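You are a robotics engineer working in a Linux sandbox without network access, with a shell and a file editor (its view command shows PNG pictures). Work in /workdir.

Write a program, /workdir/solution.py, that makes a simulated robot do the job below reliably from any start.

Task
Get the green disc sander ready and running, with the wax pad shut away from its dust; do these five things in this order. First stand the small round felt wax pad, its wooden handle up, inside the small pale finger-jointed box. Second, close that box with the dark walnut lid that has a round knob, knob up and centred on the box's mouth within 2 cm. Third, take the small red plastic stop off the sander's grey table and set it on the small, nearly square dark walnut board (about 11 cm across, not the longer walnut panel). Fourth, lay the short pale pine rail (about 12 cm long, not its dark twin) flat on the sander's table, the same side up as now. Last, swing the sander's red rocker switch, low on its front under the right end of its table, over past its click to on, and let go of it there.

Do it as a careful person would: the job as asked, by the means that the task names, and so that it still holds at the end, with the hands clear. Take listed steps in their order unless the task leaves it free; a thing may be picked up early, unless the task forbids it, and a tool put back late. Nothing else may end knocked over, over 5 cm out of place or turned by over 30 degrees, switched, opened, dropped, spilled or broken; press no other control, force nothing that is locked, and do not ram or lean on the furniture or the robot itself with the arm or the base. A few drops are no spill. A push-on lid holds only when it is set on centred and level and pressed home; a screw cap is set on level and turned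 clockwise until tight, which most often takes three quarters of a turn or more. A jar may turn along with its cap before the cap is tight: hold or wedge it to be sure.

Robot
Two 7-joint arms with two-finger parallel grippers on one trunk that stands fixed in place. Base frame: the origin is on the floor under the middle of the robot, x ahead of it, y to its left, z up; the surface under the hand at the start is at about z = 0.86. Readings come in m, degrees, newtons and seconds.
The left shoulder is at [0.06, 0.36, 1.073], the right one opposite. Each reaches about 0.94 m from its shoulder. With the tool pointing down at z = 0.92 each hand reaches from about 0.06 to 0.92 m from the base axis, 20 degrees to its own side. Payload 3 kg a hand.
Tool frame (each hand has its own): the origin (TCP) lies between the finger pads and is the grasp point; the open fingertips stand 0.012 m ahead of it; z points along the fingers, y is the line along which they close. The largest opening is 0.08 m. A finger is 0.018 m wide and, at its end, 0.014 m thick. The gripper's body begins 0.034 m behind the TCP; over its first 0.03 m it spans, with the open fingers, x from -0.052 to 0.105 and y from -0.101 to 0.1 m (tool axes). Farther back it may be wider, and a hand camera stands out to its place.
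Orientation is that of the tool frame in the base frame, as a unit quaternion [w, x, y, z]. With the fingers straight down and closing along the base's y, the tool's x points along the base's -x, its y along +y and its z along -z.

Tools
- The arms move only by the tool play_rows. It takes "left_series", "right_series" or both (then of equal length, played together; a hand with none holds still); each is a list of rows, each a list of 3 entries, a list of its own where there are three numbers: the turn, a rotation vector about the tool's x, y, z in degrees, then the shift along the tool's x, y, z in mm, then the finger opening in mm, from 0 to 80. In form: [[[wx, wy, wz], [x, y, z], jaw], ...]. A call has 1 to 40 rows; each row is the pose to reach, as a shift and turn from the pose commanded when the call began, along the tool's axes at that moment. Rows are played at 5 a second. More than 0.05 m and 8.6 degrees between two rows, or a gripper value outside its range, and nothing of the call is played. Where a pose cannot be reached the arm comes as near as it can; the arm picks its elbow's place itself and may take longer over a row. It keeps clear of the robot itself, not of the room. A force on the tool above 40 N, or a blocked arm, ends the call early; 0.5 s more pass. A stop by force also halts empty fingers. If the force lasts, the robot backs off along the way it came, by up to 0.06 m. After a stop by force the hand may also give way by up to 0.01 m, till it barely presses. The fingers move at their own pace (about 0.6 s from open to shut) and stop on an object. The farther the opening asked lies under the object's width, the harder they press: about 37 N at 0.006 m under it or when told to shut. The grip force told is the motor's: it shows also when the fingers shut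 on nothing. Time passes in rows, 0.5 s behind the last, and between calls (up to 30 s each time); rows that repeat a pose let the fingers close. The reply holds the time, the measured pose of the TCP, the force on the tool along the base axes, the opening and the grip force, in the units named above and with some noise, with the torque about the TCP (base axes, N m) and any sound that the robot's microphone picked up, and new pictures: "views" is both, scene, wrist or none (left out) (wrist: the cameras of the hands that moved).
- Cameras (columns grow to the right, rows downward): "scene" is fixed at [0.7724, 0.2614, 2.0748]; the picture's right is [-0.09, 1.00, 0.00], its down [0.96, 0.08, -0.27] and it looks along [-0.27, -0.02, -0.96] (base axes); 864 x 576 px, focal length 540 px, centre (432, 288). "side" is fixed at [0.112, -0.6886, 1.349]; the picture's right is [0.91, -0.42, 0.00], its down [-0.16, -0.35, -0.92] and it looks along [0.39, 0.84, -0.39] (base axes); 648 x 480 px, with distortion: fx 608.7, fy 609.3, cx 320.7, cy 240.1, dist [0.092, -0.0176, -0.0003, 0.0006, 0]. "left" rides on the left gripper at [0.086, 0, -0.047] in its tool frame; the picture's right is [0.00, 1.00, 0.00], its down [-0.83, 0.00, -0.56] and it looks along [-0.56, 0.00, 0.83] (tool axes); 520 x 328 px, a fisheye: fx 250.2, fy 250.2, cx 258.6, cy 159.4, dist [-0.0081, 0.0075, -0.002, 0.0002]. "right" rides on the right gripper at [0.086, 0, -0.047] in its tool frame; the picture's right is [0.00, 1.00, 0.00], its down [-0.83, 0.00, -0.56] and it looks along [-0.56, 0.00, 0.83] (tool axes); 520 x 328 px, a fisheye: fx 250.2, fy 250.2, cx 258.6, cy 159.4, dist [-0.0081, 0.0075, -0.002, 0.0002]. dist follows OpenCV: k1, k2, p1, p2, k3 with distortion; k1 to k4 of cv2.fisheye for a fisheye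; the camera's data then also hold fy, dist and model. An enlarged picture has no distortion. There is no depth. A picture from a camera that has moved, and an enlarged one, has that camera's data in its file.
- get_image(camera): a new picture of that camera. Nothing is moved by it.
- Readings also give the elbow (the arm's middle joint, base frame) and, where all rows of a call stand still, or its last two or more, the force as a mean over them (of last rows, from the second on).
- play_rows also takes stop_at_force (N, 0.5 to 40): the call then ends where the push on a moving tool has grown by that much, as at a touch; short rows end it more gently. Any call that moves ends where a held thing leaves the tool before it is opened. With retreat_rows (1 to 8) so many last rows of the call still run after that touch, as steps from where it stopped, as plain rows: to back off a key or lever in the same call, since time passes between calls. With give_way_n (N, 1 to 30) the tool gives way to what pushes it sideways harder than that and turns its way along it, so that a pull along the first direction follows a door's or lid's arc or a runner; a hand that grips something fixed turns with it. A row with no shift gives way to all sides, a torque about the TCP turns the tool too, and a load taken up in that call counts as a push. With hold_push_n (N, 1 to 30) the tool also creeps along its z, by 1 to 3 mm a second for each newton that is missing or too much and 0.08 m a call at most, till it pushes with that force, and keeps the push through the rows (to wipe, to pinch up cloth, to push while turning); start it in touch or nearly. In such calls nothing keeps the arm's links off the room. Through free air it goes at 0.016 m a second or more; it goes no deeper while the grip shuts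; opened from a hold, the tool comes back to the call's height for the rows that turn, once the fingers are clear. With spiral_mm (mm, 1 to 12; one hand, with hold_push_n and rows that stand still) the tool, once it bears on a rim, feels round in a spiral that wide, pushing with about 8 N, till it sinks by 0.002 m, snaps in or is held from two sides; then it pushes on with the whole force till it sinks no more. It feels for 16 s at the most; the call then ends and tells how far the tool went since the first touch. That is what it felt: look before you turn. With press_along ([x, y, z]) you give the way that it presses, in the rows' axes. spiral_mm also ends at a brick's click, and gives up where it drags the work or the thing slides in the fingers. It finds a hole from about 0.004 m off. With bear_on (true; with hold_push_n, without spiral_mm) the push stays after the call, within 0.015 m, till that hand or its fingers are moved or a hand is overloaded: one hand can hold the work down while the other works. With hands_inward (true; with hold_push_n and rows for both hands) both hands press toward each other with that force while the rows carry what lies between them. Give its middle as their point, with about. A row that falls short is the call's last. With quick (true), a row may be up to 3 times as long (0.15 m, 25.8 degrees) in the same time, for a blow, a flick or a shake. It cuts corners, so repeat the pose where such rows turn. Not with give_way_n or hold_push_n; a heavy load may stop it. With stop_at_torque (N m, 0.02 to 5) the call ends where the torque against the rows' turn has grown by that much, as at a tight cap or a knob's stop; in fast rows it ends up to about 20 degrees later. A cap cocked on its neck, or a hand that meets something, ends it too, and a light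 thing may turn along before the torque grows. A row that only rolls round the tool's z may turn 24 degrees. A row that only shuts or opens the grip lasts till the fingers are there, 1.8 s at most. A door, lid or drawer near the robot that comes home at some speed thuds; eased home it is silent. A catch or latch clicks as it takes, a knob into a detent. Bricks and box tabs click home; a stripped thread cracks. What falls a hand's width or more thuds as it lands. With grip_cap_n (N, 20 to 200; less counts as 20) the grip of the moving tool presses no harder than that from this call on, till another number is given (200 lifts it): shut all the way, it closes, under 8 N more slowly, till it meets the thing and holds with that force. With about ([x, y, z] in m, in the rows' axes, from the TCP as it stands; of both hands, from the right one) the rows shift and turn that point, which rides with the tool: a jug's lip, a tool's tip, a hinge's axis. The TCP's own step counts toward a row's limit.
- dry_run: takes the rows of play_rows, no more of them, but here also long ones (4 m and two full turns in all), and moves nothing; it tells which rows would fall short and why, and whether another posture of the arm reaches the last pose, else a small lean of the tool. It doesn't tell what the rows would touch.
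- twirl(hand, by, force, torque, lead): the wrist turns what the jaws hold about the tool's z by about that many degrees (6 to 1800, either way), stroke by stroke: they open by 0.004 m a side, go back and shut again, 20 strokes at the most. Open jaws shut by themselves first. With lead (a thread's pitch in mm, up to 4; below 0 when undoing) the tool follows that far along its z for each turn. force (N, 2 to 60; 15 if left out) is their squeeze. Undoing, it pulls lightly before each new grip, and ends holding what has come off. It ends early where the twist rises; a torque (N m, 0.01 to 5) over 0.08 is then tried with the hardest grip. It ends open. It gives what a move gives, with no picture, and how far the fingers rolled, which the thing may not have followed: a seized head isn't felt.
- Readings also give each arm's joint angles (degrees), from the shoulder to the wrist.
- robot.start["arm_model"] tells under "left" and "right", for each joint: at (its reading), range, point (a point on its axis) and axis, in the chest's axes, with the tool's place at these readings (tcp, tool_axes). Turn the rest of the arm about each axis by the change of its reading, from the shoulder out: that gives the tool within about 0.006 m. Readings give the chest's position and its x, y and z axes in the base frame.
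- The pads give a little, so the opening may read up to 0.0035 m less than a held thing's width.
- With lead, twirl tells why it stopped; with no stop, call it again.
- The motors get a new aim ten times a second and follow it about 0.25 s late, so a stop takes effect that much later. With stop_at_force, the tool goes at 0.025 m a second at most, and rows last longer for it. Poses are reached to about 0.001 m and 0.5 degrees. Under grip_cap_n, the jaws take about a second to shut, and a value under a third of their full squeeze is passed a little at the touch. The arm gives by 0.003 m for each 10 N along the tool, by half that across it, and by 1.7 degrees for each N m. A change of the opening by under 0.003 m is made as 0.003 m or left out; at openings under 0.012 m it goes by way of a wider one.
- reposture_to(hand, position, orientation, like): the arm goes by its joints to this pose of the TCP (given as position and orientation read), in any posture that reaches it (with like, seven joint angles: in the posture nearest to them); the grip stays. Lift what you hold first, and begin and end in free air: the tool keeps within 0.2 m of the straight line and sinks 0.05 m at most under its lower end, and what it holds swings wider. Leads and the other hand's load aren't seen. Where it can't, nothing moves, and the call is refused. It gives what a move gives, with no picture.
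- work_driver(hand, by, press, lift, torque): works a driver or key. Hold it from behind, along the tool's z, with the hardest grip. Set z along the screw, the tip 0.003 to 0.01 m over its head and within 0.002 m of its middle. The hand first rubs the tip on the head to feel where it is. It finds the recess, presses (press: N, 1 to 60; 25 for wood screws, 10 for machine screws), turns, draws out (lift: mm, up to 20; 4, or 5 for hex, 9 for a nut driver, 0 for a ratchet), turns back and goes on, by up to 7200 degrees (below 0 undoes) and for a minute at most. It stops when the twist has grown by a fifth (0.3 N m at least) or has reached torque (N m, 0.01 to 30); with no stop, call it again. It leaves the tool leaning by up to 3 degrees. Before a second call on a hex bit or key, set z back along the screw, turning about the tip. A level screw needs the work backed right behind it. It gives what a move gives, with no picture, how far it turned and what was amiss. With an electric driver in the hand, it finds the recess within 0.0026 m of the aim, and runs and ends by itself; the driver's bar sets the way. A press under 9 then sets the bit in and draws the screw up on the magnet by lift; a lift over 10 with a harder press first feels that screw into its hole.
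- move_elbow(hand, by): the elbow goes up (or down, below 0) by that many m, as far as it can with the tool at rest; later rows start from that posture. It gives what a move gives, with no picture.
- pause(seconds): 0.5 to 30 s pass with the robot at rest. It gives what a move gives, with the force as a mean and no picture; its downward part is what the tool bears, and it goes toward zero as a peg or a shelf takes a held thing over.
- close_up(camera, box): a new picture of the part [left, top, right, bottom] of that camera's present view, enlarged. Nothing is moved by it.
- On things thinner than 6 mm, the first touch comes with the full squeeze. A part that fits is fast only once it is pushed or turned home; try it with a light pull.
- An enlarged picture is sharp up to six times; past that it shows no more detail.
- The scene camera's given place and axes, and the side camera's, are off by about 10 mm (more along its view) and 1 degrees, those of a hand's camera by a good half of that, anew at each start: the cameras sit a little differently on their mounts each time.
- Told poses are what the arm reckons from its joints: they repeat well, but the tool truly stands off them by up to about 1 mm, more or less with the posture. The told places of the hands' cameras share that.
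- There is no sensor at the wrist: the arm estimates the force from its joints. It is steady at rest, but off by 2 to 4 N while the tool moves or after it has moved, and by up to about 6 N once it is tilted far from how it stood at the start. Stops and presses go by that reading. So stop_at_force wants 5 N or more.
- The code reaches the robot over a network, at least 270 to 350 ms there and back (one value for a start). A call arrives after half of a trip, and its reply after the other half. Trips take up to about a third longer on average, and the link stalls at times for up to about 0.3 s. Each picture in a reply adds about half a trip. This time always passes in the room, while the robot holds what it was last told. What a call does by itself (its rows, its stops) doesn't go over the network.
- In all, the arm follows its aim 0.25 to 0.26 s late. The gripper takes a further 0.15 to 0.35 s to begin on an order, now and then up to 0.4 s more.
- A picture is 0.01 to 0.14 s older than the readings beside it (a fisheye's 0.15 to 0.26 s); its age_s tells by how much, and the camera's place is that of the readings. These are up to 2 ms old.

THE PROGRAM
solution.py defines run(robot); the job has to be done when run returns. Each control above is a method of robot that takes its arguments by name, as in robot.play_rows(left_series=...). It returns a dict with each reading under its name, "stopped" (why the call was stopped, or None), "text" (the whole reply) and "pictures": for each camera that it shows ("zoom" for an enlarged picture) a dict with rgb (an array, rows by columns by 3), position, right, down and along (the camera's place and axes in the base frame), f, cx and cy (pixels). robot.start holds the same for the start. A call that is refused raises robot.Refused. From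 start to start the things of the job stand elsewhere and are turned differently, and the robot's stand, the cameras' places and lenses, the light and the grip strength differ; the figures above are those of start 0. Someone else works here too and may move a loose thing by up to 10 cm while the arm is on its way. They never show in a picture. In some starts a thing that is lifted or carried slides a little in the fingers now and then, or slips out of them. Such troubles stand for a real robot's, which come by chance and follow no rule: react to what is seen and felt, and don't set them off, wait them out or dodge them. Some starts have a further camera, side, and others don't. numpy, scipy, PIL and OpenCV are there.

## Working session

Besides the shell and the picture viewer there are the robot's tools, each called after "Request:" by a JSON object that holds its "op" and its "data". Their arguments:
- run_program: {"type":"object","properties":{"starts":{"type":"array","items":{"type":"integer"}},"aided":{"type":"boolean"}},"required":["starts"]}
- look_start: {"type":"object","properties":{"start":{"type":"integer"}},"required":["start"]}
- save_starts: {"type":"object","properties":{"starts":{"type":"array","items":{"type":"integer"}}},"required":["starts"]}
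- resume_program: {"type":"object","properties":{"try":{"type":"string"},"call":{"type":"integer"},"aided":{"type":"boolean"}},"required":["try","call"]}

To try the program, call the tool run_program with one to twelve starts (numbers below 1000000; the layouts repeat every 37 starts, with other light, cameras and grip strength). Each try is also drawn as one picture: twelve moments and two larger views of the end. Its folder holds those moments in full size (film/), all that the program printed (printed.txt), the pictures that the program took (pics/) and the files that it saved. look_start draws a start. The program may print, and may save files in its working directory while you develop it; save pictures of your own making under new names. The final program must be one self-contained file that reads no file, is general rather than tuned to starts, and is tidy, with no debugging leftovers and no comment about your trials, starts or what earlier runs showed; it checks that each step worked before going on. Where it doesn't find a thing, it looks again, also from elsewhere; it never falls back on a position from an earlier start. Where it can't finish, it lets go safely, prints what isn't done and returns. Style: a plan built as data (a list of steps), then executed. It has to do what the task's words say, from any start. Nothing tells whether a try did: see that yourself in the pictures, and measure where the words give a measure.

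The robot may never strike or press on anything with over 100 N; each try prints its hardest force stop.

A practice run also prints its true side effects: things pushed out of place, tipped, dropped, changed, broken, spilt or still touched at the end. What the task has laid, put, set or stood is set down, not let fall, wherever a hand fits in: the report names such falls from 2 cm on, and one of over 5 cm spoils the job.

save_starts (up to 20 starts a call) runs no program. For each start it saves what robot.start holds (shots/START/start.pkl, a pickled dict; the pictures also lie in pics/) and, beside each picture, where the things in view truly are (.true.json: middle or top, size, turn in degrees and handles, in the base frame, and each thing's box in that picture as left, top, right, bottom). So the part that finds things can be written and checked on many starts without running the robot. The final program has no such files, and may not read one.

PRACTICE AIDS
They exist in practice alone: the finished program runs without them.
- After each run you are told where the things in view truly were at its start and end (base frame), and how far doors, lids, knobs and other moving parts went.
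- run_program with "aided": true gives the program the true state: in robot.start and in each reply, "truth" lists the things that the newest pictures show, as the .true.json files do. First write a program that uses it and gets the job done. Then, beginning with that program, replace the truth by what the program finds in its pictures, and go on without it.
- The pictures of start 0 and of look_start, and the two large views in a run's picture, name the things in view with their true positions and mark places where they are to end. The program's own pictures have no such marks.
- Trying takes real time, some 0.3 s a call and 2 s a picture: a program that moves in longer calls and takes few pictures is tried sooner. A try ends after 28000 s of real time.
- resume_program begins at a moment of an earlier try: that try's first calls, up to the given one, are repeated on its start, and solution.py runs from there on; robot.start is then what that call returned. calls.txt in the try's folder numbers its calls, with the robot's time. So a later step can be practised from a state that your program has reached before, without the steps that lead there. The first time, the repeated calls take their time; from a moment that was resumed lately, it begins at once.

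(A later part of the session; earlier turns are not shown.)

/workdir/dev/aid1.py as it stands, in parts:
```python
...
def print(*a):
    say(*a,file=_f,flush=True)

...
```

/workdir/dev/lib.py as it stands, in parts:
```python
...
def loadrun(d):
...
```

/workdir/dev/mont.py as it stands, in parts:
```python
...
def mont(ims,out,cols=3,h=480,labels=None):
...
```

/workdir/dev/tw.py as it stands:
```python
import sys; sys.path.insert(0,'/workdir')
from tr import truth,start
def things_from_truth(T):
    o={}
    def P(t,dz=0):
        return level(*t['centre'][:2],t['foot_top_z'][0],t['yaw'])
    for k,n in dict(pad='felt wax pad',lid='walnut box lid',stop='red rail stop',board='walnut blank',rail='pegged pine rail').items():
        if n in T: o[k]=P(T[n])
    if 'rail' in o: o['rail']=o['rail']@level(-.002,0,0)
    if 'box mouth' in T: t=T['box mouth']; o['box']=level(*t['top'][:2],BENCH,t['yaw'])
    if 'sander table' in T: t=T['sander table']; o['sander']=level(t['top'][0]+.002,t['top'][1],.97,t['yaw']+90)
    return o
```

```bash
cd /workdir; cat src/d_see.py; cat dev/wrap.py dev/hook.py dev/lib.py dev/ed.py; ls runs | tail -20
```

```text
# ---------------------------------------------------------------- the things' outlines

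def solid_edges(solid, step):
    """Samples of a solid's edges: points, and the normals of the two faces that meet there."""
    axes, samples = np.eye(3), []
    if solid.round:
        around = np.linspace(0, 2 * np.pi, max(20, int(2 * np.pi * solid.half[0] / step)), endpoint=False)
        for angle, end in itertools.product(around, (-1, 1)):
            out = np.array([np.cos(angle), np.sin(angle), 0])
            samples.append(((out + end * UP) * solid.half, out, end * UP))
    else:
        for along, one, other in itertools.product(range(3), (-1, 1), (-1, 1)):
            a, b = one * axes[along - 1], other * axes[along - 2]
            count = max(2, int(2 * solid.half[along] / step))
            samples += [((a + b + share * axes[along]) * solid.half, a, b)
                        for share in np.linspace(-1, 1, count + 2)[1:-1]]
    points, a, b = np.moveaxis(np.array(samples), 1, 0)
    return solid.pose.place(points), a @ solid.pose.axes.T, b @ solid.pose.axes.T


@functools.cache
def ridges(name):
    """The outward edges of a thing's shape, as solid_edges tells them."""
    shape, kept = SHAPES[name], []
    for solid in shape[:DRAWN_SOLIDS.get(name)]:
        points, a, b = solid_edges(solid, np.ptp(SKINS[name], axis=0).max() ** 0.5 * 0.015)
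        probes = points + 0.001 * np.array([a + b, a - b, b - a])
        free = np.all([other.distance(probes) > 0 for other in shape], axis=(0, 1))
        kept.append(np.array([points, a, b])[:, free])
    return np.concatenate(kept, 1)


def in_sight(points, eye, solids):
    """Which points the solids leave visible from the eye."""
    rays = eye - points
    rays /= np.linalg.norm(rays, axis=1, keepdims=True)
    probes = points + np.geomspace(0.002, 0.2, 40)[:, None, None] * rays
    visible = np.ones(len(points), bool)
    for solid in solids:
        if solid.distance(probes[::5, ::7]).min(initial=1) < 0.06:
            visible &= solid.distance(probes).min(0) > -0.0002
    return visible


def outline(name, pose, eye, others=()):
    """The edges of a thing that show from the eye: points, tangents and whether each is a rim
    against the background rather than a crease between two of its faces."""
    points, a, b = ridges(name)
    points, a, b = pose.place(points), a @ pose.axes.T, b @ pose.axes.T
    facing = np.array([np.sum((eye - points) * normal, 1) > 0 for normal in (a, b)])
    shown = facing.any(0)
    parts = [(points[shown], np.cross(a, b)[shown], ~facing.all(0)[shown])]
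    own = [solid.moved(pose) for solid in SHAPES[name]]
    for drum in (solid for solid in own[:DRAWN_SOLIDS.get(name)] if solid.round):
        axis, toward = drum.pose.axes[:, 2], eye - drum.pose.at
        aside = np.cross(axis, toward)
        if np.linalg.norm(aside) > 0.4 * np.linalg.norm(toward):
            spine = drum.pose.at + np.arange(0.002 - drum.half[2], drum.half[2], 0.003)[:, None] * axis
            for sign in (-1, 1):
                flank = spine + sign * drum.half[0] * aside / np.linalg.norm(aside)
                parts.append((flank, np.tile(axis, (len(spine), 1)), np.ones(len(spine), bool)))
    points, tangents, rims = map(np.concatenate, zip(*parts))
    visible = in_sight(points, eye, [*own, *others])
    return points[visible], tangents[visible], rims[visible]


# ---------------------------------------------------------------- fitting a shape to pictures

SLIDE = np.eye(6)[[0, 1, 5]]
HOVER = np.eye(6)[[0, 1, 2, 5]]
TUMBLE = np.eye(6)
SCATTER = np.vstack([np.zeros(6), qmc.Halton(6, seed=0).random(1600) * 2 - 1])
BIN = 0.5
CONTRAST = {"stop": (0.6, 0.6, 0)}


def nudged(name, pose, twist):
    """The pose after a small twist: a shift, and a turn given as the travel of the thing's ends."""
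    middle = pose.place(MIDDLES[name])
    spin = Rotation.from_rotvec(twist[3:] / RADII[name]).as_matrix()
    return Pose(middle + twist[:3] + spin @ (pose.at - middle), spin @ pose.axes)


def edge_evidence(name, pose, view, others, freedom, spread, softness):
    """For each edge sample in view: the side of the thing it is on, the picture's edge strength
    there, that strength in bins across the edge, and the bins per metre of each free motion."""
    points, tangents, _ = outline(name, pose, view.at, others)
    pixels = view.project(points)
    along = view.project(points + 0.001 * tangents) - pixels
    scale = view.focal[0] / np.linalg.norm(pose.at - view.at)
    length = np.linalg.norm(along, axis=1)
    keep = view.sample(view.usable, points)[1] & (length > 0.0003 * scale) if len(points) else []
    if np.sum(keep) < 8:
        return None
    points, pixels, along = points[keep], pixels[keep], along[keep] / length[keep, None]
    across = along[:, ::-1] * (1, -1)
    reach = int((2.5 * spread * scale + 5) / BIN)
    line = (pixels[:, None] + BIN * np.arange(-reach, reach + 1)[:, None] * across[:, None]).astype(np.float32)
    tones = sum(cv2.remap(view.tones, line + shift * along[:, None].astype(np.float32), None, cv2.INTER_LINEAR,
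                          borderMode=cv2.BORDER_REPLICATE) for shift in (-1.5, 0, 1.5)) / 3
    slope = np.linalg.norm(np.gradient(tones, BIN, axis=1) * CONTRAST.get(name, 1), axis=2)
    strength = slope ** 2 / (0.05 ** 2 + ndimage.maximum_filter1d(slope, 11, axis=1) ** 2)
    blurred = ndimage.gaussian_filter1d(strength, max(0.5, softness * spread * scale / BIN), axis=1)
    local = pose.local(points)
    moves = [np.sum((view.project(nudged(name, pose, 0.001 * twist).place(local)) - pixels) * across, 1)
             for twist in freedom]
    x, y, _ = ((local - MIDDLES[name]) / np.ptp(ridges(name)[0], axis=0)).T
    sides = 2 * (x > y) + (x > -y)
    return sides, strength[:, reach - 1:reach + 2].max(1), blurred, np.array(moves) / (0.001 * BIN)


def fit(name, pose, views, others=(), freedom=SLIDE, spreads=(0.005, 0.002, 0.001)):
    """Moves a shape until its edges lie on those in the pictures.

    Returns the pose, and the share of its outline that the pictures bear out, with extra weight
    on the weakest side."""
    pattern = SCATTER[:400 if len(freedom) <= 3 else None, :len(freedom)]
    softness = 1.1 / len(pattern) ** (1 / len(freedom))
    for spread in spreads:
        evidence = [edge_evidence(name, pose, view, others, freedom, spread, softness) for view in views]
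        evidence = [part for part in evidence if part is not None]
        if not evidence:
            return pose, 0.0
        sides, strength = (np.concatenate([part[i] for part in evidence]) for i in (0, 1))
        weakest = np.min((np.bincount(sides, strength) + 6 * strength.mean()) / (np.bincount(sides) + 6))
        support = 0.6 * strength.mean() + 0.4 * weakest
        middle = np.zeros(len(freedom))
        for scatter in spread * np.geomspace(1.5, 0.15, len(freedom) + 1):
            tries, scores = middle + scatter * pattern, 0
            for _, _, blurred, moves in evidence:
                count, bins = blurred.shape
                index = np.clip(tries @ moves + bins / 2, 0, bins - 1).astype(int)
                scores += blurred[np.arange(count), index].sum(1)
            middle = tries[np.argmax(scores * (1 - 0.01 * np.sum((tries / spread) ** 2, 1)))]
        pose = nudged(name, pose, middle @ freedom)
    return pose, support


def likeness(tones, colour):
    """How much each of the tones looks like one of the COLOURS."""
    mean, spread = np.float32(COLOURS[colour])
    return np.exp(-0.5 * squared((tones - mean) / spread))


def colour_match(name, pose, views, others=()):
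    """How well the pictures show the thing's colours where it would be."""
    matches = []
    for colour, spots in SPOTS[name].items():
        points, values = pose.place(np.array(spots) / 1000), []
        for view in views:
            tones, seen = view.sample(view.tones, points)
            values.extend(likeness(tones[seen & in_sight(points, view.at, others)], colour))
        if values:
            matches.append(np.mean(values))
    return np.prod(matches) ** (1 / len(matches)) if matches else 0.0


def judged(name, pose, views, others, *how):
    """A fit and its merit, which weighs the edges and the colours."""
    pose, support = fit(name, pose, views, others, *how)
    return support * colour_match(name, pose, views, others) ** 0.3, pose


def shows(view, name, pose, others):
    """The merit of a thing's match at about this pose in one view, and how far off the pose it is."""
    across = null_space((pose.place(MIDDLES[name]) - view.at)[None]).T
    freedom = np.vstack([np.pad(across, ((0, 0), (0, 3))), SLIDE[2]])
    merit, seen = judged(name, pose, [view], others, freedom, (0.004, 0.0015, 0.001))
    return merit, np.linalg.norm(seen.at - pose.at)


# ---------------------------------------------------------------- finding things

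LAYER = 0.004


class Relief:
    """What several views agree on, in level layers over a part of the bench."""

    def __init__(self, views, grid):
        self.views, self.grid, self.layers = views, grid, {}

    def layer(self, z, colour=None):
        """The mean likeness to a colour at this height, or else the mean edge there: a complex
        number with the edge's strength and twice the angle of its normal. It comes flattened."""
        key = round((z - BENCH) / LAYER), colour
        if key not in self.layers:
            total, count = 0, np.full(self.grid.shape, 0.2, np.float32)
            for view in self.views:
                tones, seen = view.flat(view.tones, self.grid, BENCH + key[0] * LAYER, 56)
                if colour:
                    values = likeness(tones, colour)
                else:
                    down, right = (cv2.Sobel(tones, cv2.CV_32F, j, 1 - j, scale=1 / 8) for j in (0, 1))
                    aa, bb, ab = squared(down), squared(right), np.einsum("ijk,ijk->ij", down, right)
                    values = (aa - bb + 2j * ab) / (aa + bb + 0.035 ** 2)
                total, count = total + values * seen, count + seen
            self.layers[key] = (total / count).ravel()
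        self.layers[key] = self.layers.pop(key)
        if len(self.layers) * self.layers[key].size > 13e6:
            del self.layers[next(iter(self.layers))]
        return self.layers[key]

    def spotted(self, name, lie, count):
        """The likeliest poses, with their scores, of a thing that lies like this at some place."""
        best, yaws = np.zeros((2, np.prod(self.grid.shape)))
        points, tangents, _ = outline(name, lie, lie.at + 0.3 * UP)
        flat = np.flatnonzero(np.abs(tangents[:, 2]) < 0.7)
        flat = flat[np.linspace(0, len(flat) - 1, min(70, len(flat))).astype(int)]
        period = SYMMETRY[name] if lie.tilt < 1 else 360
        for yaw in np.arange(0, period, max(5, np.degrees(0.003 / RADII[name]))):
            spin, colours = turn("z", yaw), 1.0
            for colour, spots in SPOTS[name].items():
                spots = lie.place(np.array(spots) / 1000) @ spin.T
                colours *= sum(np.roll(self.layer(z, colour), -offset)
                               for offset, z in zip(self.offsets(spots), spots[:, 2])) / len(spots)
            colours **= 1 / len(SPOTS[name])
            here = np.flatnonzero(colours > max(0.15, 0.4 * colours.max()))
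            spun, along = points[flat] @ spin.T, tangents[flat] @ spin.T
            edges = -sum((self.layer(z).take(here + offset, mode="wrap") * complex(x, -y) ** 2).real
                         for offset, z, (x, y, _) in zip(self.offsets(spun), spun[:, 2], along)) / len(flat)
            score = edges * np.sqrt(colours[here])
            yaws[here] = np.where(score > best[here], yaw, yaws[here])
            best[here] = np.maximum(score, best[here])
        best, yaws = best.reshape(self.grid.shape), yaws.reshape(self.grid.shape)
        peaks = np.argwhere((best > 0) & (best == ndimage.maximum_filter(best, 9)))
        peaks = sorted(map(tuple, peaks), key=lambda cell: -best[cell])[:count]
        return [(best[cell], level(*self.grid.place(cell, 0), yaws[cell]) @ lie) for cell in peaks]

    def offsets(self, points):
        return np.round(points[:, :2] / self.grid.step).astype(int) @ (self.grid.shape[1], 1)

    def standing(self, name, floor, others):
        """The merit and the pose of the best match to a thing that stands at this height."""
        fits = [judged(name, pose, self.views, others)
                for _, pose in self.spotted(name, level(0, 0, floor) @ lying(name), 6)]
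        return max(fits, key=first, default=(0.0, None))

    def fallen(self, name, others):
        """The merit and the pose of the best match to a thing that may lie anyhow, on anything."""
        fits = []
        for up in [UP, *FALLEN_UPS[name]]:
            spots = [spot for floor in BENCH + np.r_[0:0.065:0.008, 0.068, TABLE_HEIGHT]
                     for spot in self.spotted(name, level(0, 0, floor) @ lying(name, up), 2)]
            fits += [judged(name, pose, self.views, others, HOVER)
                     for _, pose in sorted(spots, key=first, reverse=True)[:5]]
        for _, pose in sorted(fits, key=first, reverse=True)[:3]:
            merit, pose = judged(name, pose, self.views, others, TUMBLE, (0.006, 0.004, 0.002, 0.001))
            fits.append((merit - 0.04, pose))
        return max(fits, key=first, default=(0.0, None))


def agreement(views, grid, z):
    """How well the views agree on the fine detail at this height, from about 0 to 1."""
    total = squares = count = 0
    for view in views:
        tones, seen = view.flat(view.tones, grid, z, 58)
        detail = (blur(tones, 0.6) - blur(tones, 2.0)) * np.float32([1, 0.6, 0.6])
        detail *= (seen / np.sqrt(blur(squared(detail), 1.5) + 0.015 ** 2))[..., None]
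        total, squares, count = total + detail, squares + squared(detail), count + np.float32(seen)
    return blur(squared(total) - squares, 1.3) / (blur(count * (count - 1), 1.3) + 3)


class Clutter:
    """A rough map of everything on the bench that is no part of the job."""

    def __init__(self):
        self.grid = Grid(WORKSPACE.low, WORKSPACE.place(WORKSPACE.shape, 0), 0.003)
        self.heights = np.zeros(self.grid.shape)
        self.tops, self.elbow_room = np.zeros((2, *self.grid.shape)), np.zeros(self.grid.shape)

    def measure(self, views, things, around=None):
        """Maps the whole bench, or just the part around a point."""
        heights = np.r_[0:0.07:0.005, 0.07:0.28:0.01]
        layers = np.array([agreement(views, self.grid, BENCH + height) for height in heights])
        layers[0] = 1.25 * layers[0] + 0.03
        found = np.where(layers.max(0) > 0.3, heights[layers.argmax(0)], 0.03)
        found[layers[0] > np.maximum(0.13, layers.max(0) - 0.15)] = 0
        for solid in solids_of(things):
            found[solid.distance(self.grid.points(solid.pose.at[2])) < 0.012] = 0
        renewed = True if around is None else squared(self.grid.points(around[2]) - around) < 0.11 ** 2
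        self.heights = np.where(renewed, ndimage.median_filter(found, 5), self.heights)
        self.tops = BENCH + np.array([ndimage.maximum_filter(self.heights, size) for size in (3, 11)])
        bare = ~ndimage.binary_opening(self.heights > 0.004, np.ones((5, 5)))
        self.elbow_room = ndimage.distance_transform_edt(np.pad(bare, 1))[1:-1, 1:-1] * self.grid.step

    def cost(self, points):
        """A penalty for points that dip into the clutter or come close; it is bounded, as the map
        may be wrong."""
        cells = np.round((points[:, :2] - self.grid.low) / self.grid.step).astype(int)
        rows, columns = np.clip(cells, 0, np.array(self.grid.shape) - 1).T
        tops = self.tops[:, rows, columns]
        inside = np.sum((tops > BENCH + 0.004) & (points[:, 2] < tops + 0.005), axis=1)
        return inside / (inside + 20) @ (5, 2)

    def free_spots(self, radius, near, solids, count=3):
        """Bare spots of the bench within easy reach of an arm, those close to a point first."""
        points = self.grid.points(BENCH)[::5, ::5].reshape(-1, 3)
        space = np.min([self.elbow_room[::5, ::5].ravel(), *(solid.distance(points) for solid in solids)], 0)
        costs = (np.linalg.norm(points - near, axis=1) + 3 * np.maximum(np.abs(points[:, 0] - 0.47) - 0.1, 0)
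                 + 8 * np.maximum(0.13 - space, 0))
        costs[space < radius + 0.008] = np.inf
        spots = []
        while len(spots) < count and costs.min() < np.inf:
            spots.append(points[costs.argmin()])
            costs[np.linalg.norm(points - spots[-1], axis=1) < 0.1] = np.inf
        return spots


# ======== dev wrapper: logs truth, never feeds it to the program
import pickle,sys,time,traceback
_f=open('detail.txt','w'); LOG=[]
def log(*a): print(*a,file=_f,flush=True)
NAMES=dict(pad='felt wax pad',lid='walnut box lid',stop='red rail stop',board='walnut blank',rail='pegged pine rail',box='box mouth',sander='sander table')
TR={}
def tmid(k):
    t=TR.get(NAMES[k])
    if t is None: return None
    if k=='box': return np.array([*t['top'][:2],BENCH+.03]),t['yaw'],0
    if k=='sander': return np.array([t['top'][0]+.002,t['top'][1],.97]),t['yaw']+90,0
    c=np.array(t['centre'])
    if k=='rail': c=c+turn('z',t['yaw'])@[-.002,0,0]
    return c,t['yaw'],t.get('tilt',0)
def err(k,p):
    t=tmid(k)
    if t is None or p is None: return None
    return f"{np.round((p.place(MIDDLES[k])-t[0])*1000,1).tolist()} y{wrap(p.yaw-t[1],SYMMETRY[k]):.1f} tilt{p.tilt:.0f}/{t[2]}"
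class Proxy:
    def __init__(s,r): s.r=r; s.Refused=r.Refused; s.start={k:v for k,v in r.start.items() if k!='truth'}; s.t=0; s.tag=''; s.note(r.start); s.state={}
    def note(s,rep):
        seen=set()
        for t in rep.get('truth') or []:
            if t['name'] in seen: continue
            seen.add(t['name']); o=TR.get(t['name'])
            if o and 'centre' in t and 'centre' in o and t['name']!=NAMES.get(getattr(s,'held',None)) and np.linalg.norm(np.subtract(t['centre'],o['centre']))>.004: log('   TRUTH moved',t['name'],np.round(np.subtract(t['centre'],o['centre'])*1000),t.get('tilt'),'t',s.t)
            TR[t['name']]=t
    def __getattr__(s,n):
        if n=='held': return None
        def f(**a):
            rep=(HOOK and HOOK(s,n,a)) or getattr(s.r,n)(**a); s.t=rep.get('t',s.t); s.note(rep)
            s.state.update({k:v for k,v in rep.items() if k not in('pictures','text')})
            if rep.get('stopped'):
                side='left' if 'left_series' in a else 'right'; log('   stop:',rep['stopped'][:75],a.get('stop_at_force'),rep.get(side+'_position'),rep.get(side+'_contact_force'),rep.get(side+'_width'))
            for l in rep['text'].splitlines():
                if l.startswith('heard'): log('   ',l)
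            for l in rep['text'].splitlines():
                if 'out of reach' in l: log('   SHORT',l[:170])
            if n=='get_image': c=a['camera']; LOG.append(dict(tag=s.tag,cam=c,pic=rep['pictures'][c],jaw=s.state.get(c+'_width',0),state=dict(s.state)))
            return {k:v for k,v in rep.items() if k!='truth'}
        return f
HOOK=None
def after(cls,name,fn,tag=None):
    o=getattr(cls,name) if cls else globals()[name]
    def w(*a,**k):
        t=time.time()
        if tag: P.tag=tag(*a) 
        try: r=o(*a,**k)
        except Setback as e: log('  ',name,'raised',e,'t',P.t); raise
        fn(r,time.time()-t,*a); return r
    setattr(cls,name,w) if cls else globals().__setitem__(name,w)
_run=run
def run(robot):
    global P; P=Proxy(robot); SC=[]
    def sv(r,dt,sc): SC.append(sc); log('survey',round(dt),'t',P.t,sc.doubted); pickle.dump(sc.mounts,open('mount.pkl','wb'))
    after(Scene,'survey',sv,lambda s:'survey')
    after(Relief,'standing',lambda r,dt,s,n,*a:log('  standing',n,round(r[0],2),err(n,r[1]),len(s.views)))
    after(Relief,'fallen',lambda r,dt,s,n,*a:log('  fallen',n,round(r[0],2),err(n,r[1]),len(s.views),round(dt)))
    after(Scene,'locate',lambda r,dt,s,n:log('  located',n,'t',P.t),lambda s,n:'locate_'+n)
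    after(None,'shows',lambda r,dt,v,n,p,o:log('  shows',P.tag,n,round(r[0],2),round(r[1]*1000,1),err(n,p)))
    def pl(r,dt,st,*a): m=r; log('plan',st.thing,m.side,round(m.cost,1),angles(m.side,m.lift[0]).round(),angles(m.side,m.lower[0]).round(),'w',round(m.grip.width*1000),'final',st.done(a[0].things|{st.thing:m.goal}),'tilt',round(m.goal.tilt),round(dt,1),'t',P.t)
    after(Place,'plan',pl)
    def pk(r,dt,st,sc,arm,m,*a): P.held=st.thing; P.cur=(st,arm,m); log('  picked',arm.width,'t',P.t)
    after(Place,'pick',pk,lambda st,*a:'hover_'+st.thing)
    after(Place,'deliver',lambda *a:None,lambda st,*a:'over_'+st.thing)
    osd=Arm.set_down
    def sd(arm,way):
        if P.held=='rail': P.get_image(camera=arm.side)
        log('  inhand',err(P.held,arm.pose@arm.grip.tool.inverse()),arm.width)
        try: osd(arm,way)
        finally: log('  down',np.round((arm.pose.at-way[0].at)*1000,1),'t',P.t)
    Arm.set_down=sd
    osj=Arm.set_jaw
    def sj(arm,o):
        if o==SHUT and arm.grip: t=P.tag; P.tag='grasp_'+arm.grip.thing; P.get_image(camera=arm.side); P.tag=t
        osj(arm,o)
    Arm.set_jaw=sj
    after(Arm,'rub_in',lambda r,dt,arm,end:log('  rubbed',r,round((arm.pose.at-end.at)[2]*1000,1)))
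    after(Cover,'line_up',lambda r,dt,st,sc,arm,m:log('  lineup lid',err('lid',sc.things['lid']),'box',err('box',sc.things['box']),'shift',np.round((r[0].at-m.lower[0].at)*1000,1)))
    after(Place,'inspect',lambda *a:setattr(P,'held',None),lambda st,*a:'after_'+st.thing)
    after(None,'rocker_red',lambda r,*a:log('  red',round(float(r),3),TR.get('sander switch',{}).get('now')))
    after(SwitchOn,'press',lambda r,dt,st,sc,side,op,S:log('pressed',side,op,angles(side,S[2]).round(),round(float(rocker_red(sc.view(side),sc.things['sander'])),3)),lambda *a:'switch')
    try: _run(P); log('end t',P.t)
    except Exception: log(traceback.format_exc()); raise
    finally: pickle.dump(LOG,open('log.pkl','wb'))
RNG=np.random.default_rng(); DROPPED=set()
TILT=dict(pad=0,lid=0,stop=0,rail=0); WHICH=('pad','lid','stop','rail')
def HOOK(s,n,a):
    if n!='play_rows' or not getattr(s,'held',None): return
    st,arm,m=s.cur; key=arm.side+'_series'
    if st.thing in DROPPED or st.thing not in WHICH or key not in a or arm.way_up or not arm.grip or len(a[key])<5: return
    DROPPED.add(st.thing); rows=a[key]; k=int(RNG.integers(2,len(rows)+1)); wide=arm.grip.width*1000+16; z=[0,0,0]
    pl=lambda r:s.r.play_rows(**{key:r})
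    if RNG.random()<TILT[st.thing]:
        pl(rows[:k]); deg=min(75,60-angles(arm.side,m.lift[0])[1]); 
        pl([[[0,deg*i/10,0],z,0] for i in range(1,11)]); pl([[z,z,wide]]*3); rep=pl([[[0,-deg*i/10,0],z,0] for i in range(1,11)]); how='tilted'
    else:
        pl([[r[0],r[1],wide if i>=k-4 else 0] for i,r in enumerate(rows[:k])]); rep=pl([[z,z,0]]*3); how='plain'
    log('  HOOK drop',st.thing,how,rep[arm.side+'_position']); return rep
import sys,pickle,glob,time; sys.path.insert(0,'/workdir/dev')
from mont import mont
for _f in sorted(glob.glob('/workdir/src/[a-y]_*.py')): exec(compile(open(_f).read(),_f,'exec'))
CAM_AX=np.array([[0,1,0],[-.8267,0,-.5626],[-.5626,0,.8267]]).T
def mkview(c,p,opening=.08,mount=np.zeros(6)):
    hid=np.zeros((0,3))
    if c in('left','right'):
        A=np.array([p['right'],p['down'],p['along']]).T; R=A@CAM_AX.T
        hid=Pose(np.array(p['position'])-R@[.086,0,-.047],R).place(np.r_[finger_skin(round(opening,3)),PALM_FACE])
    return View(c,p,mount,hid)

import os
exec(open('/workdir/dev/tw.py').read())
def tdict(L):
    T={}
    for t in L: T.setdefault(t['name'],t)
    return T
def loadrun(d):
    L=pickle.load(open(d+'/log.pkl','rb'))
    if not os.path.exists(d+'/mount.pkl'):
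        V=[mkview(l['cam'],l['pic'],l['jaw']) for l in L if l['tag']=='survey']
        t=time.time(); m=calibrate(V,WORKSPACE); n=0; print(d,n,round(time.time()-t,1),{c:(np.round(v[:3]*1000,1).tolist(),np.round(np.degrees(v[3:]),2).tolist()) for c,v in m.items() if c!='scene'})
        pickle.dump(m,open(d+'/mount.pkl','wb'))
    m=pickle.load(open(d+'/mount.pkl','rb'))
    for l in L:
        l['view']=mkview(l['cam'],l['pic'],l['jaw'],m[l['cam']]); l['T']=tdict(l['state']['truth']); l['things']=things_from_truth(l['T'])
    return L
RUNS=sorted(d for d in glob.glob('/workdir/runs/0*') if d.split('/')[-1][:3] in('009','010'))
cur=None; s=None
def edit(f):
    global s,cur
    if cur: open(cur,'w').write(s)
    cur=f and '/workdir/'+f; s=open(cur).read() if f else None
def sub(a,b):
    global s
    assert s.count(a)==1,(s.count(a),a); s=s.replace(a,b)
def cut(a,b,new):
    global s
    i=s.index(a); j=s.index(b,i); s=s[:i]+new+s[j:]
026_start44
026_start45
026_start46
026_start47
027_start48
027_start49
027_start50
027_start51
027_start52
027_start53
028_start49
028_start54
028_start55
028_start56
028_start57
029_start49
029_start54
029_start55
029_start56
029_start57
```

```bash
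cd /workdir; ls runs/029_start49 runs/029_start49/film; cat runs/029_start49/detail.txt | cut -c1-200 | head -120; cat dev/p10.py; cat dev/mont.py
```

```text
runs/029_start49:
calls.txt
detail.txt
film
film.png
log.pkl
mount.pkl
pics
printed.txt
solution.py

runs/029_start49/film:
00_0s.png
01_30s.png
02_49s.png
03_91s.png
04_110s.png
05_143s.png
06_172s.png
07_221s.png
08_260s.png
09_331s.png
10_399s.png
11_481s.png
  standing sander 0.69 [0.0, -0.1, 0.0] y0.1 tilt0/0 14
  standing box 0.67 [-0.4, -0.6, 0.0] y-0.3 tilt0/0 14
  standing lid 0.67 [-0.6, -0.5, 0.0] y-0.1 tilt0/0 14
  standing board 0.68 [0.1, -0.8, 0.0] y-0.7 tilt0/0 14
  standing rail 0.7 [-0.1, -1.0, 0.0] y0.3 tilt0/0 14
  standing pad 0.55 [0.1, 0.0, 0.0] y-0.5 tilt0/0 14
  standing stop 0.69 [0.5, -0.2, 0.0] y-2.0 tilt0/0 14
survey 85 t 64.2 set()
plan pad left 0.0 [-30.   0.   0.] [-32.   0.   0.] w 28 final True tilt 0 0.2 t 64.2
  shows hover_pad pad 0.46 1.0 [0.1, 0.0, 0.0] y-0.5 tilt0/0
  picked 0.0274 t 100.3
  HOOK drop pad plain [0.5029, 0.127, 0.9789]
   deliver raised the left arm lost the pad t 110.2
  fallen pad 0.61 [-0.3, -0.3, 0.5] y0.1 tilt0/0 6 2
  located pad t 128.0
plan pad right 0.0 [30.  0.  0.] [26.  0.  0.] w 28 final True tilt 0 0.2 t 128.0
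  shows hover_pad pad 0.5 0.9 [-0.3, -0.3, 0.5] y0.1 tilt0/0
  picked 0.0272 t 152.3
  shows over_pad box 0.52 1.6 [-0.4, -0.6, 0.0] y-0.3 tilt0/0
  inhand [0.7, 0.1, 0.5] y0.0 tilt0/0 0.0272
   stop: stopped in row 11 (right hand): the force on the tool changed by as much as 6 [0.6993, 0.0091, 0.905] [-0.3, -0.3, 1.6] 0.0272
  down [-0.3 -0.3  1. ] t 165.6
  shows after_pad pad 0.67 1.1 [0.3, 0.1, 0.0] y-0.3 tilt0/0
plan lid right 0.0 [-0.  0.  0.] [-0.  0.  0.] w 18 final True tilt 0 0.1 t 171.7
  shows hover_lid lid 0.65 0.7 [-0.6, -0.5, 0.0] y-0.1 tilt0/0
  picked 0.0174 t 185.2
  HOOK drop lid plain [0.7247, 0.01, 0.9889]
   line_up raised the right arm lost the lid t 192.9
   deliver raised the right arm lost the lid t 196.4
  fallen lid 0.7 [-0.5, 0.0, -0.4] y-0.4 tilt14/14 6 2
  located lid t 238.7
plan lid right 0.6 [-26.   0.   6.] [-30.  12.   0.] w 18 final True tilt 0 0.1 t 238.7
  shows hover_lid lid 0.56 0.2 [-0.5, 0.0, -0.4] y-0.4 tilt14/14
  picked 0.0174 t 252.1
  shows over_lid box 0.68 0.1 [0.1, 0.0, 0.0] y0.0 tilt0/0
  lineup lid [-0.1, 0.3, -0.9] y-0.3 tilt0/0 box [0.1, 0.0, 0.0] y0.0 tilt0/0 shift [-0.3 -0.   0. ]
  inhand [-1.0, -0.4, 0.0] y-0.7 tilt0/0 0.0174
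   stop: stopped in row 12 (right hand): the force on the tool changed by as much as 6 [0.699, 0.0094, 0.9449] [0.0, 0.5, 1.3] 0.0174
  down [-0.3  0.1 -0.1] t 263.6
  rubbed True -0.1
  shows after_lid lid 0.74 0.4 [-0.7, 0.4, -0.0] y-0.3 tilt0/0
plan stop left 2.0 [-23. -20.   0.] [-13. -20.  -0.] w 32 final True tilt 0 0.3 t 269.3
  shows hover_stop stop 0.46 0.8 [0.5, -0.2, 0.0] y-2.0 tilt0/0
  picked 0.0316 t 288.9
  HOOK drop stop plain [0.7848, 0.4197, 0.9816]
   deliver raised the left arm lost the stop t 298.1
   TRUTH moved wood chip [  0. 100. 200.] 0 t 320.7
  fallen stop 0.65 [0.3, 0.3, 1.3] y-0.7 tilt90/90 6 4
  located stop t 320.7
plan stop left 10.0 [-162.   20.    0.] [-163.   20.    0.] w 30 final True tilt 90 0.7 t 320.7
   stop: stopped in row 19 (left hand): the force on the tool passed its limit at 40 None [0.8524, 0.5934, 0.9637] [-2.9, -0.3, 4.0] 0.0801
   pick raised the left arm stopped in row 19 (left hand): the force on the tool passed its limit at 40 N (the readings are from after the stop) t 343.0
plan stop left 10.0 [-162.   20.    0.] [-163.   20.    0.] w 30 final True tilt 90 0.7 t 343.0
   stop: stopped in row 19 (left hand): the force on the tool passed its limit at 40 None [0.8517, 0.594, 0.9647] [0.5, -2.0, -0.3] 0.0801
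   pick raised the left arm stopped in row 19 (left hand): the force on the tool passed its limit at 40 N (the readings are from after the stop) t 359.7
plan stop left 10.0 [-162.   20.    0.] [-163.   20.    0.] w 30 final True tilt 90 1.0 t 359.7
   stop: stopped in row 19 (left hand): the force on the tool passed its limit at 40 None [0.8515, 0.5962, 0.965] [-2.4, -1.2, 1.4] 0.0801
   pick raised the left arm stopped in row 19 (left hand): the force on the tool passed its limit at 40 N (the readings are from after the stop) t 376.6
plan stop left 10.0 [-162.   20.    0.] [-163.   20.    0.] w 30 final True tilt 90 0.6 t 376.6
   stop: stopped in row 19 (left hand): the force on the tool passed its limit at 40 None [0.8526, 0.5965, 0.9648] [-3.6, -0.2, 2.1] 0.0801
   pick raised the left arm stopped in row 19 (left hand): the force on the tool passed its limit at 40 N (the readings are from after the stop) t 393.4
plan stop left 10.0 [-162.   20.    0.] [-163.   20.    0.] w 30 final True tilt 90 0.6 t 393.4
   stop: stopped in row 19 (left hand): the force on the tool passed its limit at 40 None [0.8523, 0.5964, 0.9642] [-2.1, -1.9, 1.9] 0.0801
   pick raised the left arm stopped in row 19 (left hand): the force on the tool passed its limit at 40 N (the readings are from after the stop) t 410.2
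plan stop left 10.0 [-162.   20.    0.] [-163.   20.    0.] w 30 final True tilt 90 0.6 t 410.2
   stop: stopped in row 19 (left hand): the force on the tool passed its limit at 40 None [0.8522, 0.593, 0.965] [-6.8, -3.2, 2.1] 0.0801
   pick raised the left arm stopped in row 19 (left hand): the force on the tool passed its limit at 40 N (the readings are from after the stop) t 427.1
plan stop left 10.0 [-162.   20.    0.] [-163.   20.    0.] w 30 final True tilt 90 0.7 t 427.1
   stop: stopped in row 19 (left hand): the force on the tool passed its limit at 40 None [0.8521, 0.5947, 0.964] [-1.3, -0.7, 1.8] 0.0801
   pick raised the left arm stopped in row 19 (left hand): the force on the tool passed its limit at 40 N (the readings are from after the stop) t 443.9
plan stop left 10.0 [-162.   20.    0.] [-163.   20.    0.] w 30 final True tilt 90 0.6 t 443.9
   stop: stopped in row 19 (left hand): the force on the tool passed its limit at 40 None [0.8521, 0.5942, 0.9642] [-1.5, -1.7, 2.4] 0.0801
   pick raised the left arm stopped in row 19 (left hand): the force on the tool passed its limit at 40 N (the readings are from after the stop) t 460.7
plan stop left 10.0 [-162.   20.    0.] [-163.   20.    0.] w 30 final True tilt 90 0.8 t 460.7
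   stop: stopped in row 19 (left hand): the force on the tool passed its limit at 40 None [0.8523, 0.5945, 0.964] [-4.2, 0.0, 1.8] 0.0801
   pick raised the left arm stopped in row 19 (left hand): the force on the tool passed its limit at 40 N (the readings are from after the stop) t 477.5
end t 481.3
exec(open('/workdir/dev/lib.py').read())
def surveyed(d):
    f=d+'/survey.pkl'
    if not os.path.exists(f):
        L=loadrun(d); V=[l['view'] for l in L if l['tag']=='survey']; th={}; R=Relief(V,WORKSPACE)
        for n,fl in FLOORS.items(): th[n]=R.standing(n,fl,solids_of(th))[1]
        c=Clutter(); c.measure(V,th); pickle.dump(({k:(p.at,p.axes) for k,p in th.items()},c.__dict__|{'grid':None}),open(f,'wb'))
    th,cd=pickle.load(open(f,'rb')); c=Clutter(); cd.pop('grid'); c.__dict__.update(cd)
    return {k:Pose(*p) for k,p in th.items()},c
if __name__=='__main__':
    ims=[]
    for d in sys.argv[1:]:
        d='/workdir/runs/'+d; th,c=surveyed(d); L=loadrun(d); v=[l['view'] for l in L if l['cam']=='scene'][0]
        im=v.flat(v.rgb,c.grid,BENCH+.04,89)[0][:,:,::-1]
        h=cv2.applyColorMap(np.uint8(np.clip((c.tops[0]-BENCH)/.1,0,1)*255),cv2.COLORMAP_JET)
        ims+=[cv2.resize(x,None,fx=2,fy=2) for x in (im,cv2.addWeighted(im,.4,h,.6,0))]
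    mont(ims,'/workdir/pics/a.png',2,480)
import sys,cv2,numpy as np,pickle
def load(f):
    if f.endswith('.pkl'): return pickle.load(open(f,'rb'))['pic']['rgb'][:,:,::-1].copy()
    return cv2.imread(f)
def mont(ims,out,cols=3,h=480,labels=None):
    t=[]
    for i,im in enumerate(ims):
        im=cv2.resize(im,(int(im.shape[1]*h/im.shape[0]),h),interpolation=cv2.INTER_AREA if im.shape[0]>h else cv2.INTER_CUBIC)
        if labels: cv2.putText(im,str(labels[i]),(4,16),0,.5,(0,255,255),1)
        t.append(im)
    rows=[np.hstack(t[i:i+cols]) for i in range(0,len(t),cols)]
    W=max(r.shape[1] for r in rows)
    cv2.imwrite(out,np.vstack([np.pad(r,((0,0),(0,W-r.shape[1]),(0,0))) for r in rows]))
if __name__=='__main__':
    out,cols,h=sys.argv[1:4]; fs=sys.argv[4:]
    mont([load(f) for f in fs],out,int(cols),int(h),[f.split('/')[-1] for f in fs])
```

```bash
cd /workdir; python3 dev/mont.py pics/b.png 2 480 runs/029_start49/film/09_331s.png runs/029_start49/film/10_399s.png; python3 dev/p10.py 029_start49
```

```text
(no output)
```

View /workdir/pics/b.png

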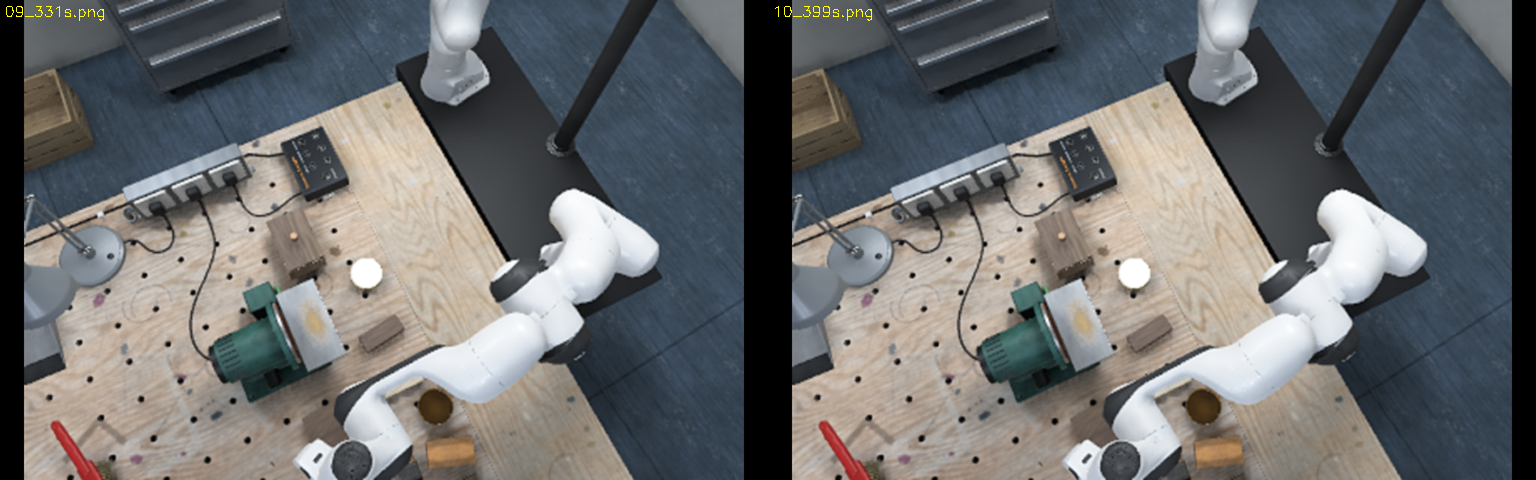

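View /workdir/pics/a.png

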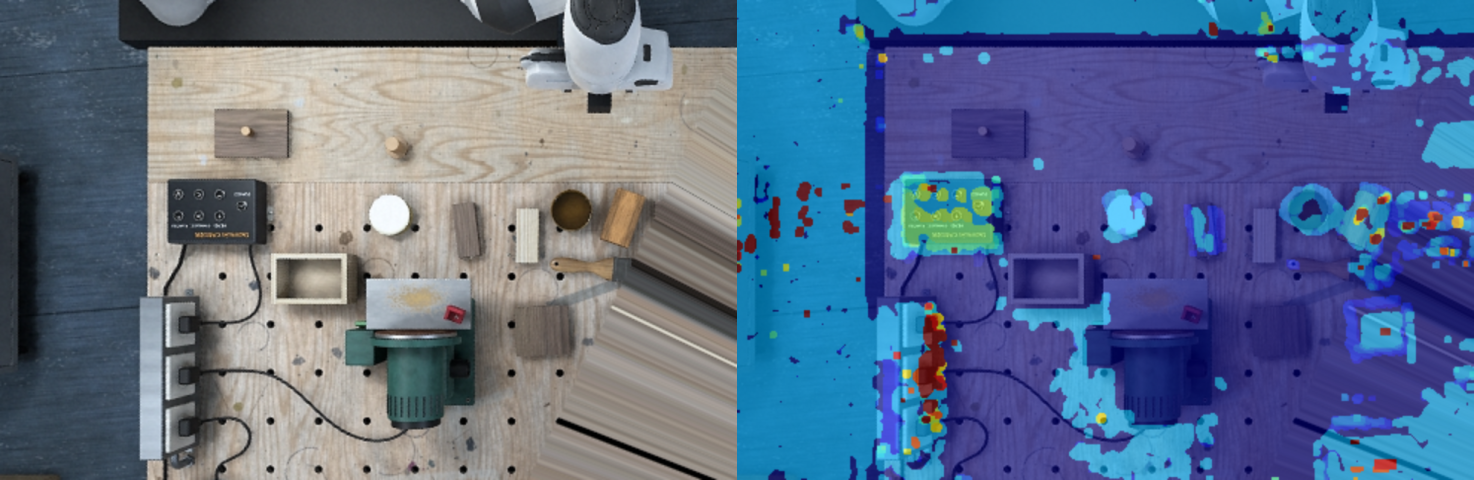

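```bash
cd /workdir; cat > dev/p13.py <<'E'
exec(open('/workdir/dev/lib.py').read())
L=loadrun('/workdir/runs/'+sys.argv[1])
S=[l for l in L if l['tag'] in sys.argv[2:] and l['cam']=='left']
print([(l['tag']) for l in S])
mont([l['pic']['rgb'][:,:,::-1].copy() for l in S[:9]],'/workdir/pics/a.png',3,328)
print({k:(v.get('centre') or v.get('top'),v.get('size')) for k,v in L[-1]['T'].items()})
E
python3 dev/p13.py 029_start49 survey locate_stop
```

```text
['survey', 'survey', 'survey', 'survey', 'survey', 'survey', 'survey', 'locate_stop', 'locate_stop', 'locate_stop', 'locate_stop', 'locate_stop', 'locate_stop']
{'felt wax pad': ([0.699, 0.009, 0.89], [0.046, 0.046, 0.05]), 'finger-jointed box': ([0.7, 0.01, 0.865], [0.124, 0.074]), 'walnut box lid': ([0.7, 0.009, 0.933], [0.15, 0.1, 0.034]), 'box mouth': ([0.7, 0.01, 0.916], [0.152, 0.102]), 'red rail stop': ([0.859, 0.601, 0.874], [0.032, 0.028, 0.03]), 'walnut blank': ([0.806, 0.47, 0.868], [0.1, 0.11, 0.016]), 'pegged pine rail': ([0.61, 0.44, 0.871], [0.114, 0.045, 0.022]), 'sander table': ([0.746, 0.24, 0.97], [0.19, 0.088]), 'sander switch': ([0.793, 0.119, 0.908], None), 'oil brush': ([0.678, 0.6, 0.868], [0.22, 0.051, 0.017]), 'wood chip': ([0.96, 0.58, 1.061], [0.011, 0.004, 0.001]), 'sanding disc': ([0.804, 0.24, 0.985], None), 'oil dish': ([0.56, 0.53, 0.875], [0.083, 0.083, 0.03]), 'pegged walnut rail': ([0.602, 0.315, 0.871], [0.114, 0.045, 0.022]), 'pine blank': ([0.8, 0.67, 0.868], [0.1, 0.11, 0.016]), 'sanding block': ([0.575, 0.635, 0.875], [0.11, 0.062, 0.03])}
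```

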